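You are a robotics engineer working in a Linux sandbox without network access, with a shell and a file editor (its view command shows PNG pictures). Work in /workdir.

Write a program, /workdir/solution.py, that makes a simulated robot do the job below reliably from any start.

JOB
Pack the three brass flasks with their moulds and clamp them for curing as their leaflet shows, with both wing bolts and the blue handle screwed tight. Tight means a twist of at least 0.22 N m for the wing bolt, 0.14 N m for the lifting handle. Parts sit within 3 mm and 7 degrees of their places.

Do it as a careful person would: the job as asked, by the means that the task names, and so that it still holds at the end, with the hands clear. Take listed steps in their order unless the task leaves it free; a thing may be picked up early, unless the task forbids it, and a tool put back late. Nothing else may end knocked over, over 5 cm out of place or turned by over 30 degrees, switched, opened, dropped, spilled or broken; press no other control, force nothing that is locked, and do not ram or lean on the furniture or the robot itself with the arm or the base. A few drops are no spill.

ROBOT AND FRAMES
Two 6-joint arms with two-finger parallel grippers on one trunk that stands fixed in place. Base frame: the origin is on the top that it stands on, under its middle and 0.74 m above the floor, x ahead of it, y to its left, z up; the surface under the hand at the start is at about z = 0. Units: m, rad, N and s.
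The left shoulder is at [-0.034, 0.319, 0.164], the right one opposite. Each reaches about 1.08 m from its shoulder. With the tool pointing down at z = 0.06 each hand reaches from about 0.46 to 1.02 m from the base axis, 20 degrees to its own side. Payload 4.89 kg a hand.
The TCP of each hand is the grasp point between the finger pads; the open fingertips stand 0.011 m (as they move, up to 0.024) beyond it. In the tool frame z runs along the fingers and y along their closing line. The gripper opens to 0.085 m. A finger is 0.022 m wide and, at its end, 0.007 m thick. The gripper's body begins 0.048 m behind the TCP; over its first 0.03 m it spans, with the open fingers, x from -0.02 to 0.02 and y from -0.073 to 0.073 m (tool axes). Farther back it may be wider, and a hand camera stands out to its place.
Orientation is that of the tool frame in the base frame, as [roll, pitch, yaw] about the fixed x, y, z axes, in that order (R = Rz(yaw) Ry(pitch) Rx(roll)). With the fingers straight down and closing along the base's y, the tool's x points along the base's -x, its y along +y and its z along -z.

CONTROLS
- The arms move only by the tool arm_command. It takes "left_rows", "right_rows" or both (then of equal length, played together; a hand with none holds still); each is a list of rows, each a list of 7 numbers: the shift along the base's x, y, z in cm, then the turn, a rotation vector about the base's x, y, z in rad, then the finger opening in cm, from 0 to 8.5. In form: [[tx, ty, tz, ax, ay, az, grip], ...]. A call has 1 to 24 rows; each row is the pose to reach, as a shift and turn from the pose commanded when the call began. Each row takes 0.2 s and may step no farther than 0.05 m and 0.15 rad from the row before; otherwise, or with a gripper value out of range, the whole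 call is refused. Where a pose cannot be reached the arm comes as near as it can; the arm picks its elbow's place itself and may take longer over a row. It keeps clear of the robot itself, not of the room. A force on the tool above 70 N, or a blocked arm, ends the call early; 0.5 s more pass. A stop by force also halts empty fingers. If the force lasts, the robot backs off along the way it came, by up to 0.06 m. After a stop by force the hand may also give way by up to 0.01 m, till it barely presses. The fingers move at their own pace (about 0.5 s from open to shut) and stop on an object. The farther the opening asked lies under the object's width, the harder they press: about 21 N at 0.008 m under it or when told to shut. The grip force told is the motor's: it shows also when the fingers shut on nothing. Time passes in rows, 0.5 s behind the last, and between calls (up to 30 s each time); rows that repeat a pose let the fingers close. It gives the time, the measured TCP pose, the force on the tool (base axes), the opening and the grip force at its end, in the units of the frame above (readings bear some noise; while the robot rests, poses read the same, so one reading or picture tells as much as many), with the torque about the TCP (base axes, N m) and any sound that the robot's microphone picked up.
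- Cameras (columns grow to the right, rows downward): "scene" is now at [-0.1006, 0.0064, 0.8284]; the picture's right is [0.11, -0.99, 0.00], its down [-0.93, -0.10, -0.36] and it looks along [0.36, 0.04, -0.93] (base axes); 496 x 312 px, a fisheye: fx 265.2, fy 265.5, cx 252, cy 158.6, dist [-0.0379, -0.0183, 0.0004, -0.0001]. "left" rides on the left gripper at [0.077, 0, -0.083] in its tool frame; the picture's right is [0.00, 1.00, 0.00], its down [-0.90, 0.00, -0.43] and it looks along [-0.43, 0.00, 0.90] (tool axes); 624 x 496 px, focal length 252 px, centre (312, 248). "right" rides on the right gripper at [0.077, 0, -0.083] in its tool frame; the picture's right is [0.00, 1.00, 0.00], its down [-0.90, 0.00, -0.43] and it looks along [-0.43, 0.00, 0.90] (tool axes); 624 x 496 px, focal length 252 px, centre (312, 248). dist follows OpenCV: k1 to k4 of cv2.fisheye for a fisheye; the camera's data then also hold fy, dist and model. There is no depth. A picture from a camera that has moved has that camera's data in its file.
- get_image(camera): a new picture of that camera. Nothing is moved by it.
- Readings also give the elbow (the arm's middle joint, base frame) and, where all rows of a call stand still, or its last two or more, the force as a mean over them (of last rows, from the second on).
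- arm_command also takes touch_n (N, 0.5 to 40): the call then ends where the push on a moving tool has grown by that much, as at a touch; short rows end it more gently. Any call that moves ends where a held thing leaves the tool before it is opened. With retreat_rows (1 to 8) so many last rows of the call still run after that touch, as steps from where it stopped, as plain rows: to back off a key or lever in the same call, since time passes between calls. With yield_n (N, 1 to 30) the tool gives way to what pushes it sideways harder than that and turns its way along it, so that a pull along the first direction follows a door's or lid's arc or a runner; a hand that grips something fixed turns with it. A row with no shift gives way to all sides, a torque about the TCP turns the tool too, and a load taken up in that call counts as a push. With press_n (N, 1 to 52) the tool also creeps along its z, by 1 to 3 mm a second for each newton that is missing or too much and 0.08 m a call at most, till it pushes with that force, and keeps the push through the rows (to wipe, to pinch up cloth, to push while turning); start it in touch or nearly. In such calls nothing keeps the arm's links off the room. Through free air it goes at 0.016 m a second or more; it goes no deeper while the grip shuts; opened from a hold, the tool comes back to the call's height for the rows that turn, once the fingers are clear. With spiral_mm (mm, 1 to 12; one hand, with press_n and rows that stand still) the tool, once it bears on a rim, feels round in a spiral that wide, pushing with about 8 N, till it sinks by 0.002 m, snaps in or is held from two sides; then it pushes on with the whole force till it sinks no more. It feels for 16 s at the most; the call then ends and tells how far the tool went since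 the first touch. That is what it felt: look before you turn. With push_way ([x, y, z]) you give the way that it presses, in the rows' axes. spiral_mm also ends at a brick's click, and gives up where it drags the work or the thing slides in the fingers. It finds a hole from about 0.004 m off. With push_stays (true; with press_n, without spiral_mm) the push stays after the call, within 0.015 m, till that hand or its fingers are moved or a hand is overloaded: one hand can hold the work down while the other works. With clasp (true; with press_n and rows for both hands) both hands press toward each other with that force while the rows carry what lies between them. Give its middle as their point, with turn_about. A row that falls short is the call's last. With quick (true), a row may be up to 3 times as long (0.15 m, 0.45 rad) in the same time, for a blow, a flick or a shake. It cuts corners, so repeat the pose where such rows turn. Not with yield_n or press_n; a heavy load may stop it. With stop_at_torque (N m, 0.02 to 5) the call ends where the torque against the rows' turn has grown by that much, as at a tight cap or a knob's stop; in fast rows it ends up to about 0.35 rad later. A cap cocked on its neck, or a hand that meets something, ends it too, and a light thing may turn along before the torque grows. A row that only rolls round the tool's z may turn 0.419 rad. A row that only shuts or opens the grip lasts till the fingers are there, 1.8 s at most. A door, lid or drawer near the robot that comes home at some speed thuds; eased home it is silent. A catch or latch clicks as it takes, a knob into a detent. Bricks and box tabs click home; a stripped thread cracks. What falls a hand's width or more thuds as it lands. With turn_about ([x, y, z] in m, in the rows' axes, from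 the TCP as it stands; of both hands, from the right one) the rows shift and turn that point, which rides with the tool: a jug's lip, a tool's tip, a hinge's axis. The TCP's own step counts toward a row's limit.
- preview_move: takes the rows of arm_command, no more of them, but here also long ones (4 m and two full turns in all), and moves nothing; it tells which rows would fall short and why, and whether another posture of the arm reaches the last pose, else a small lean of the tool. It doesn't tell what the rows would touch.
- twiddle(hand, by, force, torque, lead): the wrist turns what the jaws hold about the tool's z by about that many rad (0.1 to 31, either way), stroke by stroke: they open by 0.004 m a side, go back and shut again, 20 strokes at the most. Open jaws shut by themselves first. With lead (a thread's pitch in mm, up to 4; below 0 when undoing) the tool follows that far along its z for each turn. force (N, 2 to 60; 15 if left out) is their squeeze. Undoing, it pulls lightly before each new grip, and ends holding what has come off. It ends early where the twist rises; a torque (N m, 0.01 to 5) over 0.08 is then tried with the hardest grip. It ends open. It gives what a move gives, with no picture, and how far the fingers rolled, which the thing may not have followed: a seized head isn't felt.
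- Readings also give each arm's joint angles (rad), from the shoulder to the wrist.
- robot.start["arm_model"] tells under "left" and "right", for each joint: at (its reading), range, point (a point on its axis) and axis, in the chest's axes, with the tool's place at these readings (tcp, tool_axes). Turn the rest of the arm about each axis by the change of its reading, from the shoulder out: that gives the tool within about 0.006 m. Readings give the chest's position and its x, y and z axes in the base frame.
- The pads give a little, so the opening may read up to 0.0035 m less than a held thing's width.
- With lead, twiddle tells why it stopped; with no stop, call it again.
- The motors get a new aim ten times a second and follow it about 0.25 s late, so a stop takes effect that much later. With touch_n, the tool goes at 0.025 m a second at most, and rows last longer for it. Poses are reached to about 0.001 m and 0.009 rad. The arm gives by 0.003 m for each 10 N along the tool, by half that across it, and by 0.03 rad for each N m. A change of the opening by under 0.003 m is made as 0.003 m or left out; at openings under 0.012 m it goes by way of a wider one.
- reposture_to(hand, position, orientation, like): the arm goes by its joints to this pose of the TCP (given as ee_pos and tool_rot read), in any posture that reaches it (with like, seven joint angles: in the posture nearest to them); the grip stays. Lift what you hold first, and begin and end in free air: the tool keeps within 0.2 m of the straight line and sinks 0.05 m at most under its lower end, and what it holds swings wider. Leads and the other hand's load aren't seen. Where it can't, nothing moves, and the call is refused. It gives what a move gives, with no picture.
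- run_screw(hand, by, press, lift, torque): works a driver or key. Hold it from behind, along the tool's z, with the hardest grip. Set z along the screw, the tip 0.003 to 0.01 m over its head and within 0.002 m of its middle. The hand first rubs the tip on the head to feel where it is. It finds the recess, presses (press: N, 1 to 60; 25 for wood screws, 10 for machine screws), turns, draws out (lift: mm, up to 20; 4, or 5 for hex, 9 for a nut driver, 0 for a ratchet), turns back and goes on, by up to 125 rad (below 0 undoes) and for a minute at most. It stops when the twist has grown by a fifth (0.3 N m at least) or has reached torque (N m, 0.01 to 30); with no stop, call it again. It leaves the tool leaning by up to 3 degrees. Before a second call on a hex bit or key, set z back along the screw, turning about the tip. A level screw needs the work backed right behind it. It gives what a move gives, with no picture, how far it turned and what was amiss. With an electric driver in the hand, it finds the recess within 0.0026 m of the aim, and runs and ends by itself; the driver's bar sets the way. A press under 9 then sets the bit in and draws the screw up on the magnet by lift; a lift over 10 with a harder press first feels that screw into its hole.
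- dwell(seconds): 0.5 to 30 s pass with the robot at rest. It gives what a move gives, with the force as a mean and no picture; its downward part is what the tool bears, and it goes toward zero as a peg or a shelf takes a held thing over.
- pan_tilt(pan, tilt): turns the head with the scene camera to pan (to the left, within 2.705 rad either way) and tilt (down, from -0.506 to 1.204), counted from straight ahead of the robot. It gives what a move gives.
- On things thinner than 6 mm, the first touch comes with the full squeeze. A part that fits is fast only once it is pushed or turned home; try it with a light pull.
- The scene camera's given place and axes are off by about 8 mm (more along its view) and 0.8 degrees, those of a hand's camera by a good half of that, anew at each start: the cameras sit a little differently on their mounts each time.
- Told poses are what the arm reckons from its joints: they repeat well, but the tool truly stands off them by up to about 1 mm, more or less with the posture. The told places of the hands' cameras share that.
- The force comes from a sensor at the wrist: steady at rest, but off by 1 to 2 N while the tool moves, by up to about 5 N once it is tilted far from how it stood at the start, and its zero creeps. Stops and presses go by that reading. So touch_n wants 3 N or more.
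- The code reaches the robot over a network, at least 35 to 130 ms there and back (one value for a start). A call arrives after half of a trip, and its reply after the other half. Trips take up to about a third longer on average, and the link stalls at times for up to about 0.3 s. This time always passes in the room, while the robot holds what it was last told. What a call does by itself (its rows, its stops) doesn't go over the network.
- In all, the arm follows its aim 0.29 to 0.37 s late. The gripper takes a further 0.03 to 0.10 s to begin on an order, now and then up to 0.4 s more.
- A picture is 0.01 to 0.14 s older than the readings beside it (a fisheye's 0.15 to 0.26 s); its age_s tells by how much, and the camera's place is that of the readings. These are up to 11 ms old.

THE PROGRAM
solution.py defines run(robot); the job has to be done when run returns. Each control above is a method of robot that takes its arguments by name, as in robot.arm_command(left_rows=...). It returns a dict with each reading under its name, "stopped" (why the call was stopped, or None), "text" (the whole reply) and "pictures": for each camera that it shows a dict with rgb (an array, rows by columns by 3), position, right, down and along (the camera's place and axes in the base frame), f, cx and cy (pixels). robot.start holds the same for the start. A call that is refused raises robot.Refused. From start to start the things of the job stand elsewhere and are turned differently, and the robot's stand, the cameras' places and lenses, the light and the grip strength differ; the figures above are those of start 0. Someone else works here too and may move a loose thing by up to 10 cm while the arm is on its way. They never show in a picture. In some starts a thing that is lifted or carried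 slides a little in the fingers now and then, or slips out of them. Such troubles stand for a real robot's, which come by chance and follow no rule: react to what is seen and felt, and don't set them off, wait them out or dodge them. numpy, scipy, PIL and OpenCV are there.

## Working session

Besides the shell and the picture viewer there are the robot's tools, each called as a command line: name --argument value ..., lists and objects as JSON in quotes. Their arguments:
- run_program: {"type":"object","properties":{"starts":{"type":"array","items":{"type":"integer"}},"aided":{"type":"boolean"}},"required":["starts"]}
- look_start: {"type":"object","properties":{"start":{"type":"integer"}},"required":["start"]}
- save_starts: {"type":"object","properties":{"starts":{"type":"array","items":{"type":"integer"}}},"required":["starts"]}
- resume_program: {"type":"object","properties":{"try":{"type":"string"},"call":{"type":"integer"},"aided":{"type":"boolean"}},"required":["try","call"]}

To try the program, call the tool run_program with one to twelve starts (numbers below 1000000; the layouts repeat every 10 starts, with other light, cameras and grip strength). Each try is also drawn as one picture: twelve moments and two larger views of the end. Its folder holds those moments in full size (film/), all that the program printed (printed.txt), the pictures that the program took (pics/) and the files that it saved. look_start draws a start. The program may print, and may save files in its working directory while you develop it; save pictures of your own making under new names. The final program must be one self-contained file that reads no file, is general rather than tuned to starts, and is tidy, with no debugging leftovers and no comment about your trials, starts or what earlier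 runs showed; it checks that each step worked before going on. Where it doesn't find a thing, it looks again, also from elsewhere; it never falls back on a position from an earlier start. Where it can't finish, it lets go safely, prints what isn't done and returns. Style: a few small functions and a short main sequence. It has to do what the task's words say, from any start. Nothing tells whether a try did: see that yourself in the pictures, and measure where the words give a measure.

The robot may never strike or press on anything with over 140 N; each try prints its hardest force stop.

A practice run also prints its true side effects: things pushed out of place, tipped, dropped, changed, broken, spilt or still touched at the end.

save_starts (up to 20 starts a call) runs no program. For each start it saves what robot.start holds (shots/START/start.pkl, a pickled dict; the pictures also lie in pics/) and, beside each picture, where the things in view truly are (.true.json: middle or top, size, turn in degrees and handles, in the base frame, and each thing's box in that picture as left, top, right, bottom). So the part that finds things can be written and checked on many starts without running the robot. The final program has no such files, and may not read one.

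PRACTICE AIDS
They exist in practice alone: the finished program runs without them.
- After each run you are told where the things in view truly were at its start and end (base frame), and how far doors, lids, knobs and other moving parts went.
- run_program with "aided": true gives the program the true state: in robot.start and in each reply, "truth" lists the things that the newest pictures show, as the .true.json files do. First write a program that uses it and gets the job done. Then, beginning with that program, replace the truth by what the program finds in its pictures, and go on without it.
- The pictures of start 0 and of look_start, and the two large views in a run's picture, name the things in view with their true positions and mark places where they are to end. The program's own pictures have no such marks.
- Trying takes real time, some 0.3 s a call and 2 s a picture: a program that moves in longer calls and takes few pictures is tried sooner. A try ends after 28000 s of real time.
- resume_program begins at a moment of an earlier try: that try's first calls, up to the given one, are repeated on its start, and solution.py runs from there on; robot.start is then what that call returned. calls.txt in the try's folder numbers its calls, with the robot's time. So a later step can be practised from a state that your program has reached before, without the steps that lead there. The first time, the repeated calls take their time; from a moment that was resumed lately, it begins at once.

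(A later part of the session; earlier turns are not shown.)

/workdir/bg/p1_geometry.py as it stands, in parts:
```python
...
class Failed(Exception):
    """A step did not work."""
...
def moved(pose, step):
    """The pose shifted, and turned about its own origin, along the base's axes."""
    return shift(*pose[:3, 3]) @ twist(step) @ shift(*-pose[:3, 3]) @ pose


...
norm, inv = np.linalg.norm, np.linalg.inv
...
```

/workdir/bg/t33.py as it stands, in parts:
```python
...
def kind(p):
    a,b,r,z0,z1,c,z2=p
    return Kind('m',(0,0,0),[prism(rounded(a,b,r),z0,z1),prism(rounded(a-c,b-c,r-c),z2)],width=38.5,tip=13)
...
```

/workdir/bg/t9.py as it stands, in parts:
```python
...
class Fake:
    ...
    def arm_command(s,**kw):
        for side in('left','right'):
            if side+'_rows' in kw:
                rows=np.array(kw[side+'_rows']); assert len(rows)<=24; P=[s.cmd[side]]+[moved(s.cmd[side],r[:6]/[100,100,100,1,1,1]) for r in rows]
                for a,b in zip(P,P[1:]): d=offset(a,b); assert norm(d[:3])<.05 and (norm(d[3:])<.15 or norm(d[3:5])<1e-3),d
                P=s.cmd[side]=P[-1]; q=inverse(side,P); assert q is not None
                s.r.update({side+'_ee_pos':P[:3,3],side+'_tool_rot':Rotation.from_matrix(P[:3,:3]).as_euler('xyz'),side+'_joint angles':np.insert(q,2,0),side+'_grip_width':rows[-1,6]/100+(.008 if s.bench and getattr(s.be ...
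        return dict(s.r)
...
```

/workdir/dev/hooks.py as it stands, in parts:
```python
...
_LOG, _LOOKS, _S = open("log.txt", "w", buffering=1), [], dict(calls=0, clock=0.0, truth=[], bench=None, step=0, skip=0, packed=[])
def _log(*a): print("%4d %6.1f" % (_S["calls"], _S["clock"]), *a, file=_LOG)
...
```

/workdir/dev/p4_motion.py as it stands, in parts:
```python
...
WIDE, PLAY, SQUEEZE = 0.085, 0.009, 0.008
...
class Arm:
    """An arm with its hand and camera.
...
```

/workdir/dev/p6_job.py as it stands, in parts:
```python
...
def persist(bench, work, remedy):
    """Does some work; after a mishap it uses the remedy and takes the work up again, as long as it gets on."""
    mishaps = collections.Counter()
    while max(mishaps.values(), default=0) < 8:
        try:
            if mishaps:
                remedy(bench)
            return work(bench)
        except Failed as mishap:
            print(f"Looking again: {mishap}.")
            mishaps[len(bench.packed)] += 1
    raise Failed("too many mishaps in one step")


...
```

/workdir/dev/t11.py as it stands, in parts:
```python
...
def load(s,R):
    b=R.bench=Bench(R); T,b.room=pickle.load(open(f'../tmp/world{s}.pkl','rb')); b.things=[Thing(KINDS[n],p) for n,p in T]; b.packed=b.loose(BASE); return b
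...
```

View /workdir/tmp/v.png

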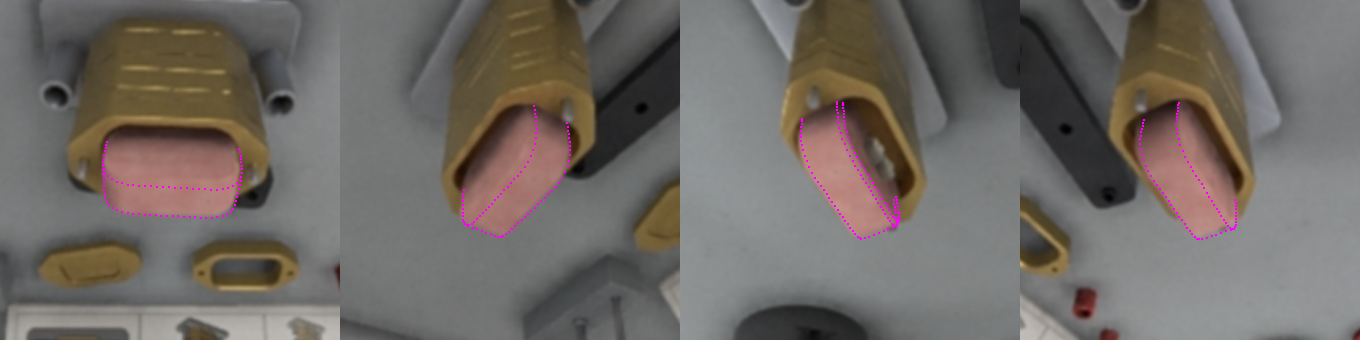

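```bash
cd /workdir/runs; ls -d 03[1-9]_* 040_*| tr '\n' ' '; cat 040_start14/printed.txt; grep "==\|examine\|lay_down\|take \|play failed\| ! \|FAILED\|set_down\|sight_bolt" 040_start14/log.txt | cut -c1-190 | head -50; tail -30 040_start14/solution.py | cut -c1-200 | grep -v "^_wrap\|^    except\|^def _pl" | tail -12; ls ../dev/probe*
```

```text
031_start14 031_start18 031_start19 031_start21 031_start22 031_start23 031_start24 031_start25 031_start26 031_start27 031_start28 031_start29 032_start30 032_start31 032_start32 032_start33 032_start34 032_start35 032_start37 032_start38 032_start39 033_start22 034_start29 035_start14 036_start14 037_start14 038_start14 039_start14 040_start14 Looking again: resumed.
Looking again: the wing bolt is not to be found.
Looking again: the wing bolt does not go into its place.
Looking again: the left arm fell short.
Looking again: the left arm fell short.
Looking again: the fallen wing bolt had to be laid down anew.
Looking again: the wing bolt had to be let slide down.
Looking again: there is no room to take the wing bolt.
Stopped: too many mishaps in one step. Not in place: wing bolt. In place but not tight: wing bolt.
 679    0.0 == recover
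 715 1457.0 examine wing bolt 4 views 0.29 at [ 227.1 -140.4   16.6] tilt 91 
 725 1490.1 examine wing bolt 4 views 0.29 at [ 260.  -210.5  129.5] tilt 11 err [6.  7.3 2.4] yaw -27.1 tilt 5
 745 1570.3 examine wing bolt 4 views 0.25 at [442.8 246.   53.6] tilt 37 
 762 1641.8 examine wing bolt 4 views 0.33 at [597.5 228.3  40.4] tilt 62 
 772 1671.3 examine wing bolt 4 views 0.31 at [598.4 261.2  14.7] tilt 82 
 794 1757.6 examine wing bolt 4 views 0.28 at [ 225.4 -165.3   14.6] tilt 89 
 810 1829.6 examine wing bolt 4 views 0.33 at [589.8 286.3  65.6] tilt 10 
 810 1829.6 find_again  wing bolt  FAILED the wing bolt is not to be found
 810 1829.6 recover  FAILED the wing bolt is not to be found
 810 1829.6 == recover
 844 1919.6 examine wing bolt 4 views 0.27 at [ 227.  -182.4   11.2] tilt 87 
 854 1952.3 examine wing bolt 4 views 0.62 at [ 254.9 -216.2  127.1] tilt 5 err [-0.2  0.3  0.2] yaw -0.2 tilt 5
 854 1952.3 == wing bolt
 860 1975.2 take wing bolt left cost 3.7 tilt 5 aside 0 w 0.0439 g 40.1
 862 1978.6 sight_bolt  left  FAILED the right camera cannot be brought to look
 864 1982.0 set_down left False miss [ -1.4   0.5 102.8  -0.2  -0.   -0.1] F [-0.8  0.5  1.5]
 867 1984.6 sight_bolt  left  FAILED the right camera cannot be brought to look
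 869 1988.0 set_down left False miss [ -1.6   0.5 103.   -0.2  -0.   -0.1] F [-0.6  0.4  1.1]
 872 1990.5 sight_bolt  left  FAILED the right camera cannot be brought to look
 874 1993.9 set_down left False miss [ -1.5   2.9 102.8   0.1   0.    0.2] F [-0.9  0.2  1.2]
 877 1996.5 sight_bolt  left  FAILED the right camera cannot be brought to look
 879 1999.9 set_down left False miss [ -2.7   1.4 102.9   0.2  -0.1   0.2] F [-1.   0.2  1. ]
 882 2002.5 sight_bolt  left  FAILED the right camera cannot be brought to look
 884 2005.9 set_down left False miss [ -1.4  -1.1 102.9  -0.3   0.   -0.3] F [-0.8  0.8  1.2]
 887 2008.4 sight_bolt  left  FAILED the right camera cannot be brought to look
 889 2011.9 set_down left False miss [  0.4   1.1 102.6  -0.   -0.    0.1] F [-0.6  0.4  1.2]
 890 2013.0 insert  wing bolt  FAILED the wing bolt does not go into its place
 890 2013.0 == recover
 894 2022.0    ! left  ['heard: thud'] [-0.6, 0.7, 0.5]
 895 2023.5 lay_down left 0 at [ 258.  -276.9    0. ] tilt 0
 929 2104.5 examine wing bolt 4 views 0.69 at [ 245.8 -342.2    8.3] tilt 87 err [-0.4 -0.1  1. ] yaw -16.0 tilt 87
 929 2104.5 == wing bolt
 931 2122.2    ! left  ["left hand out of reach, approached as far as the arm can: row 2 (row 2: the arm would meet the robot's body; short by 0.031 m and 0.017 rad)"] [-0.9, -0.3, 0.6]
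 931 2122.2    play failed: the left arm fell short miss [-11.   15.8  94.3  -2.5   0.4   0.3] F [-0.9 -0.3  0.6] at [ 232.  -341.5  177.2] q [1.23, 1.06, 0.34, 1.08, 1.75, -0.48] 
 931 2122.2 take  wing bolt  FAILED the left arm fell short
 931 2122.2 insert  wing bolt  FAILED the left arm fell short
 931 2122.2 == recover
 955 2165.1 == wing bolt
 958 2176.3    ! left  ["left hand out of reach, approached as far as the arm can: row 2 (row 2: the arm would meet the robot's body; short by 0.031 m and 0.017 rad)"] [-0.6, -0.2, 0.5]
 958 2176.3    play failed: the left arm fell short miss [-11.2  15.6  94.4  -2.6   0.2   0.7] F [-0.6 -0.2  0.5] at [ 231.8 -341.7  177.3] q [1.23, 1.06, 0.35, 1.08, 1.75, 2.67] 
 958 2176.3 take  wing bolt  FAILED the left arm fell short
 958 2176.3 insert  wing bolt  FAILED the left arm fell short
 958 2176.3 == recover
 983 2220.1 == wing bolt
 989 2232.6 take wing bolt left cost 0.6 tilt 6 aside 0 w 0.0071 g 40.9
 994 2242.8 lay_down left at [419.1 -31.8  10.7] tilt 90
 994 2242.8 insert  wing bolt  FAILED the fallen wing bolt had to be laid down anew
 994 2242.8 == recover
1027 2328.9 examine wing bolt 4 views 0.69 at [420.7 -97.    8.1] tilt 87 err [-0.5  0.9  0.8] yaw -34.1 tilt 87
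            globals()["pack_and_clamp"] = once
    globals()["survey"] = sv
_run = run
def run(robot):
    try: _run(_Robot(robot))
    finally: _log("end")
_play = Arm.play
    goal = moved(a.aim, steps[-1])
    try: return _play(a, steps, **k)
        _log("   play failed:", e, "miss", _d(goal, a.pose), "F", a.read("force"), "at", a.pose[:3, 3] * 1000, "q", a.joints.round(2).tolist(), _S.pop("T", "")); raise
Arm.play = _pl
_resume(b'gASVHiQBAAAAAAB9lCiMBnRoaW5nc5RdlCiMBGJhc2WUjBZudW1weS5fY29yZS5tdWx0aWFycmF5lIwMX3JlY29uc3RydWN0lJOUjAVudW1weZSMB25kYXJyYXmUk5RLAIWUQwFilIeUUpQoSwFLBEsEhpRoB4wFZHR5cGWUk5SMAmY4lImIh5RSlChLA4
../dev/probe2.py
../dev/probe_body.py
../dev/probe_sq.py
```

```bash
cd /workdir/dev; sed -i 's/while max(mishaps.values(), default=0) < 8:/while max(mishaps.values(), default=0) < 14:/' p6_job.py; cat > drop.py <<'E'
_DROPS, _RNG, _hover, _send = KINDS_TO_DROP, [], hover, Arm.send
def hover(bench, arm, goal):
    if not _RNG: _RNG.append(np.random.default_rng(int(abs(bench.left.mount[0]) * 1e7)))
    key = (arm.load.kind, sum(p.kind is arm.load.kind for p in bench.packed))
    if key in _DROPS:
        _DROPS.remove(key); _S["drop"] = (goal[:2, 3], norm((arm.aim - goal)[:2, 3]) * _RNG[0].uniform(0.0, 0.95) + .003)
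    try: return _hover(bench, arm, goal)
    finally: _S.pop("drop", 0)
def _sd(arm, steps, **o):
    if "drop" in _S and arm.load:
        goal, dist = _S["drop"]
        for k, s in enumerate(steps):
            if norm(moved(arm.aim, s)[:2, 3] - goal) < dist:
                rows = [[*(t * [100, 100, 100, 1, 1, 1]).tolist(), 100 * max(arm.gripping - SQUEEZE, 0)] for t in steps[:k + 1][:22]]
                arm.reading = arm.robot.arm_command(**{arm.side + "_rows": rows + [rows[-1][:6] + [100 * (arm.gripping + .02)]] * 2})
                _log("DROPPED", arm.load.kind.name, "at", (arm.pose @ arm.load.pose)[:3, 3] * 1000); arm.aim, arm.load = arm.pose, None
                raise Failed("dropped on purpose")
    return _send(arm, steps, **o)
Arm.send = _sd
E
sed 's/KINDS_TO_DROP/[(BOLT, 0), (BOLT, 1)]/' drop.py > _drop.py; bash build.sh hooks.py _drop.py
```

```text
2004 ../solution.py
```

run_program --starts '[72,74,78,79,77]'

```text
start 72: the program ran to its end; ended at 2814 s after 1175 calls; force stops 0; side effects: none; picture: runs/051_start72/film.png
truly, at the start (base frame, m): flask clamp base middle [0.254, -0.151, 0.031], turned -108.0 degrees; lower flask half middle [0.24, 0.003, 0.015], turned -110.0 degrees; bridge mould middle [0.344, 0.12, 0.013], turned -96.0 degrees; upper flask half middle [0.251, -0.294, 0.009], turned -88.0 degrees; flask lid middle [0.141, -0.298, 0.006], turned -113.0 degrees; lower flask half middle [0.343, 0.007, 0.015], turned -92.0 degrees; bridge mould middle [0.408, 0.122, 0.013], turned -74.0 degrees; upper flask half middle [0.331, -0.321, 0.009], turned -102.0 degrees; flask lid middle [0.227, -0.454, 0.006], turned -119.0 degrees; lower flask half middle [0.408, -0.005, 0.015], turned -89.0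 degrees; bridge mould middle [0.147, 0.037, 0.013], turned -100.0 degrees; upper flask half middle [0.477, -0.086, 0.009], turned -91.0 degrees; flask lid middle [0.472, -0.234, 0.006], turned -92.0 degrees; pressure plate middle [0.41, -0.198, 0.01], turned -89.0 degrees; clamp spring middle [0.413, -0.088, 0.013], turned -83.0 degrees; clamp spring middle [0.483, 0.072, 0.013], turned -71.0 degrees
truly, at the end (base frame, m): flask clamp base middle [0.254, -0.151, 0.031], turned -108.0 degrees; lower flask half middle [0.254, -0.151, 0.112], turned -107.0 degrees; upper flask half middle [0.256, -0.151, 0.039], turned -108.0 degrees; flask lid middle [0.255, -0.151, 0.094], turned -108.0 degrees; lower flask half middle [0.255, -0.151, 0.026], turned -108.0 degrees; upper flask half middle [0.253, -0.151, 0.125], turned -107.0 degrees; flask lid middle [0.255, -0.152, 0.051], turned -108.0 degrees; lower flask half middle [0.254, -0.151, 0.069], turned -108.0 degrees; upper flask half middle [0.254, -0.151, 0.082], turned -108.0 degrees; flask lid middle [0.254, -0.151, 0.137], turned -108.0 degrees; pressure plate middle [0.254, -0.15, 0.151], turned -108.0 degrees; clamp spring middle [0.235, -0.207, 0.168], turned -100.0 degrees; clamp spring middle [0.272, -0.093, 0.168], turned -65.0 degrees; wing bolt middle [0.273, -0.094, 0.128], turned 86.0 degrees; wing bolt middle [0.236, -0.208, 0.128], turned 119.0 degrees; lifting handle middle [0.254, -0.15, 0.177], turned -85.0 degrees
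Looking again: dropped on purpose.
Looking again: the wing bolt had to be let slide down.
Looking again: dropped on purpose.
Looking again: the wing bolt had to be let slide down.
Looking again: the wing bolt is not to be found.
Looking again: the wing bolt is not to be found.
Done.

start 74: the program ran to its end; ended at 3045 s after 1266 calls; force stops 0; side effects: none; picture: runs/051_start74/film.png
truly, at the start (base frame, m): flask clamp base middle [0.258, -0.157, 0.031], turned -91.0 degrees; lower flask half middle [0.161, -0.101, 0.015], turned -90.0 degrees; bridge mould middle [0.439, 0.028, 0.013], turned -80.0 degrees; upper flask half middle [0.185, -0.312, 0.009], turned -84.0 degrees; flask lid middle [0.261, -0.456, 0.006], turned -97.0 degrees; lower flask half middle [0.253, 0.006, 0.015], turned -88.0 degrees; bridge mould middle [0.409, 0.109, 0.013], turned -89.0 degrees; upper flask half middle [0.334, -0.312, 0.009], turned -91.0 degrees; flask lid middle [0.345, -0.451, 0.006], turned -92.0 degrees; lower flask half middle [0.365, 0.004, 0.015], turned -99.0 degrees; bridge mould middle [0.168, 0.08, 0.013], turned -96.0 degrees; upper flask half middle [0.46, -0.119, 0.009], turned -88.0 degrees; flask lid middle [0.483, -0.229, 0.006], turned -90.0 degrees; pressure plate middle [0.384, -0.153, 0.01], turned -96.0 degrees; clamp spring middle [0.446, -0.035, 0.013], turned -92.0 degrees; clamp spring middle [0.462, 0.133, 0.013], turned -78.0 degrees
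truly, at the end (base frame, m): flask clamp base middle [0.258, -0.157, 0.031], turned -91.0 degrees; lower flask half middle [0.258, -0.157, 0.112], turned -90.0 degrees; upper flask half middle [0.259, -0.157, 0.039], turned -91.0 degrees; flask lid middle [0.258, -0.157, 0.051], turned -92.0 degrees; lower flask half middle [0.258, -0.157, 0.026], turned -91.0 degrees; upper flask half middle [0.258, -0.158, 0.125], turned -91.0 degrees; flask lid middle [0.259, -0.158, 0.094], turned -91.0 degrees; lower flask half middle [0.259, -0.158, 0.069], turned -92.0 degrees; upper flask half middle [0.259, -0.158, 0.082], turned -92.0 degrees; flask lid middle [0.257, -0.158, 0.137], turned -91.0 degrees; pressure plate middle [0.257, -0.157, 0.151], turned -91.0 degrees; clamp spring middle [0.257, -0.216, 0.168], turned -90.0 degrees; clamp spring middle [0.258, -0.097, 0.168], turned -112.0 degrees; wing bolt middle [0.259, -0.097, 0.128], turned -53.0 degrees; wing bolt middle [0.257, -0.217, 0.128], turned 119.0 degrees; lifting handle middle [0.257, -0.157, 0.177], turned -52.0 degrees
Looking again: dropped on purpose.
Looking again: the wing bolt had to be let slide down.
Looking again: the wing bolt is not to be found.
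Looking again: the wing bolt is not where it should be.
Looking again: the wing bolt is not where it should be.
Looking again: dropped on purpose.
Looking again: the wing bolt had to be let slide down.
Done.

start 78: the program ran to its end; ended at 3669 s after 1563 calls; force stops 0; side effects: none; picture: runs/051_start78/film.png
truly, at the start (base frame, m): flask clamp base middle [0.312, -0.159, 0.031], turned -91.0 degrees; lower flask half middle [0.142, -0.046, 0.015], turned -100.0 degrees; bridge mould middle [0.419, 0.046, 0.013], turned -84.0 degrees; upper flask half middle [0.191, -0.273, 0.009], turned -60.0 degrees; flask lid middle [0.266, -0.429, 0.006], turned -92.0 degrees; lower flask half middle [0.22, -0.022, 0.015], turned -99.0 degrees; bridge mould middle [0.41, 0.134, 0.013], turned -77.0 degrees; upper flask half middle [0.325, -0.297, 0.009], turned -86.0 degrees; flask lid middle [0.405, -0.405, 0.006], turned -98.0 degrees; lower flask half middle [0.396, -0.05, 0.015], turned -89.0 degrees; bridge mould middle [0.22, 0.085, 0.013], turned -68.0 degrees; upper flask half middle [0.472, -0.063, 0.009], turned -87.0 degrees; flask lid middle [0.48, -0.214, 0.006], turned -82.0 degrees; pressure plate middle [0.4, -0.188, 0.01], turned -96.0 degrees; clamp spring middle [0.501, 0.013, 0.013], turned -79.0 degrees; clamp spring middle [0.488, 0.099, 0.013], turned -100.0 degrees
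truly, at the end (base frame, m): flask clamp base middle [0.312, -0.159, 0.031], turned -91.0 degrees; lower flask half middle [0.313, -0.16, 0.069], turned -91.0 degrees; upper flask half middle [0.313, -0.16, 0.082], turned -91.0 degrees; flask lid middle [0.313, -0.16, 0.094], turned -91.0 degrees; lower flask half middle [0.313, -0.16, 0.112], turned -89.0 degrees; upper flask half middle [0.313, -0.16, 0.039], turned -91.0 degrees; flask lid middle [0.313, -0.159, 0.051], turned -91.0 degrees; lower flask half middle [0.313, -0.159, 0.026], turned -91.0 degrees; upper flask half middle [0.313, -0.16, 0.125], turned -89.0 degrees; flask lid middle [0.313, -0.16, 0.137], turned -89.0 degrees; pressure plate middle [0.312, -0.159, 0.151], turned -91.0 degrees; clamp spring middle [0.311, -0.219, 0.168], turned -81.0 degrees; clamp spring middle [0.313, -0.099, 0.168], turned -101.0 degrees; wing bolt middle [0.314, -0.099, 0.128], turned 101.0 degrees; wing bolt middle [0.311, -0.219, 0.128], turned -64.0 degrees; lifting handle middle [0.312, -0.159, 0.177], turned -100.0 degrees
Looking again: the lower half is not where it should be.
Looking again: dropped on purpose.
Looking again: the fallen wing bolt had to be laid down anew.
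Looking again: the wing bolt had to be let slide down.
Looking again: the wing bolt is not where it should be.
Looking again: the wing bolt is not where it should be.
Looking again: the wing bolt is not where it should be.
Looking again: the wing bolt is not where it should be.
Looking again: the wing bolt is not where it should be.
Looking again: dropped on purpose.
Looking again: the wing bolt had to be let slide down.
Done.

start 79: the program ran to its end; ended at 2199 s after 1060 calls; force stops 0; side effects: none; picture: runs/051_start79/film.png
truly, at the start (base frame, m): flask clamp base middle [0.263, -0.154, 0.031], turned -100.0 degrees; lower flask half middle [0.142, -0.019, 0.015], turned -98.0 degrees; bridge mould middle [0.311, 0.116, 0.013], turned -80.0 degrees; upper flask half middle [0.198, -0.314, 0.009], turned -103.0 degrees; flask lid middle [0.216, -0.447, 0.006], turned -114.0 degrees; lower flask half middle [0.278, 0.0, 0.015], turned -77.0 degrees; bridge mould middle [0.42, 0.116, 0.013], turned -102.0 degrees; upper flask half middle [0.309, -0.311, 0.009], turned -91.0 degrees; flask lid middle [0.313, -0.44, 0.006], turned -99.0 degrees; lower flask half middle [0.383, 0.0, 0.015], turned -78.0 degrees; bridge mould middle [0.184, 0.111, 0.013], turned -57.0 degrees; upper flask half middle [0.471, -0.157, 0.009], turned -96.0 degrees; flask lid middle [0.491, -0.278, 0.006], turned -87.0 degrees; pressure plate middle [0.4, -0.143, 0.01], turned -84.0 degrees; clamp spring middle [0.511, -0.065, 0.013], turned -83.0 degrees; clamp spring middle [0.453, -0.031, 0.013], turned -62.0 degrees
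truly, at the end (base frame, m): flask clamp base middle [0.263, -0.154, 0.031], turned -100.0 degrees; lower flask half middle [0.263, -0.154, 0.026], turned -100.0 degrees; upper flask half middle [0.263, -0.154, 0.039], turned -99.0 degrees; flask lid middle [0.263, -0.153, 0.051], turned -100.0 degrees; lower flask half middle [0.264, -0.154, 0.069], turned -100.0 degrees; upper flask half middle [0.264, -0.154, 0.082], turned -100.0 degrees; flask lid middle [0.263, -0.154, 0.094], turned -101.0 degrees; lower flask half middle [0.263, -0.153, 0.112], turned -98.0 degrees; upper flask half middle [0.263, -0.153, 0.125], turned -98.0 degrees; flask lid middle [0.263, -0.154, 0.137], turned -97.0 degrees; pressure plate middle [0.263, -0.154, 0.151], turned -100.0 degrees; clamp spring middle [0.274, -0.095, 0.168], turned -97.0 degrees; clamp spring middle [0.253, -0.213, 0.168], turned -75.0 degrees; wing bolt middle [0.273, -0.095, 0.128], turned -67.0 degrees; wing bolt middle [0.253, -0.213, 0.128], turned -73.0 degrees; lifting handle middle [0.263, -0.154, 0.177], turned -86.0 degrees
Looking again: the left hand does not hold its part.
Looking again: dropped on purpose.
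Looking again: the wing bolt had to be let slide down.
Looking again: the left hand does not hold its part.
Looking again: dropped on purpose.
Looking again: the wing bolt had to be let slide down.
Done.

start 77: the program ran to its end; ended at 7856 s after 3127 calls; force stops 0; side effects: none; picture: runs/051_start77/film.png
truly, at the start (base frame, m): flask clamp base middle [0.297, -0.155, 0.031], turned -77.0 degrees; lower flask half middle [0.118, -0.056, 0.015], turned -64.0 degrees; bridge mould middle [0.364, 0.131, 0.013], turned -87.0 degrees; upper flask half middle [0.175, -0.325, 0.009], turned -119.0 degrees; flask lid middle [0.209, -0.465, 0.006], turned -109.0 degrees; lower flask half middle [0.327, 0.001, 0.015], turned -113.0 degrees; bridge mould middle [0.433, 0.114, 0.013], turned -95.0 degrees; upper flask half middle [0.307, -0.313, 0.009], turned -84.0 degrees; flask lid middle [0.317, -0.428, 0.006], turned -108.0 degrees; lower flask half middle [0.415, -0.004, 0.015], turned -88.0 degrees; bridge mould middle [0.206, 0.126, 0.013], turned -73.0 degrees; upper flask half middle [0.475, -0.109, 0.009], turned -89.0 degrees; flask lid middle [0.465, -0.226, 0.006], turned -93.0 degrees; pressure plate middle [0.398, -0.194, 0.01], turned -95.0 degrees; clamp spring middle [0.48, -0.018, 0.013], turned -124.0 degrees; clamp spring middle [0.479, 0.035, 0.013], turned -86.0 degrees
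truly, at the end (base frame, m): flask clamp base middle [0.297, -0.155, 0.031], turned -77.0 degrees; lower flask half middle [0.298, -0.156, 0.026], turned -79.0 degrees; upper flask half middle [0.299, -0.156, 0.039], turned -79.0 degrees; flask lid middle [0.299, -0.157, 0.051], turned -80.0 degrees; lower flask half middle [0.302, -0.158, 0.071], turned -84.0 degrees; upper flask half middle [0.301, -0.161, 0.126], turned -87.0 degrees; flask lid middle [0.301, -0.159, 0.095], turned -86.0 degrees; lower flask half middle [0.301, -0.161, 0.114], turned -87.0 degrees; upper flask half middle [0.301, -0.158, 0.083], turned -84.0 degrees; flask lid middle [0.301, -0.162, 0.138], turned -88.0 degrees; pressure plate middle [0.306, -0.182, 0.154], turned -145.0 degrees; clamp spring middle [0.256, -0.217, 0.169], turned -172.0 degrees; wing bolt middle [0.424, -0.346, 0.081], turned 8.0 degrees; wing bolt middle [0.355, -0.147, 0.133], turned -163.0 degrees; lifting handle middle [0.305, -0.183, 0.18], turned -134.0 degrees
Looking again: the lid had to be slid out of a cramped place.
Looking again: the left hand does not hold its part.
Looking again: dropped on purpose.
Looking again: the wing bolt had to be let slide down.
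Looking again: the fingers met something beside the handle.
Looking again: the wing bolt is not to be found.
Looking again: the spring is not to be found.
Looking again: the spring is not to be found.
Looking again: the spring is not to be found.
Looking again: the spring is not to be found.
Looking again: the spring is not to be found.
Looking again: the spring is not to be found.
Looking again: the spring is not to be found.
Looking again: the spring is not to be found.
Looking again: the spring is not to be found.
Looking again: the spring is not to be found.
Looking again: the spring is not to be found.
Looking again: the spring is not to be found.
Looking again: the spring is not to be found.
Stopped: too many mishaps in one step. Not in place: spring, spring, wing bolt, wing bolt. In place but not tight: nothing.
```

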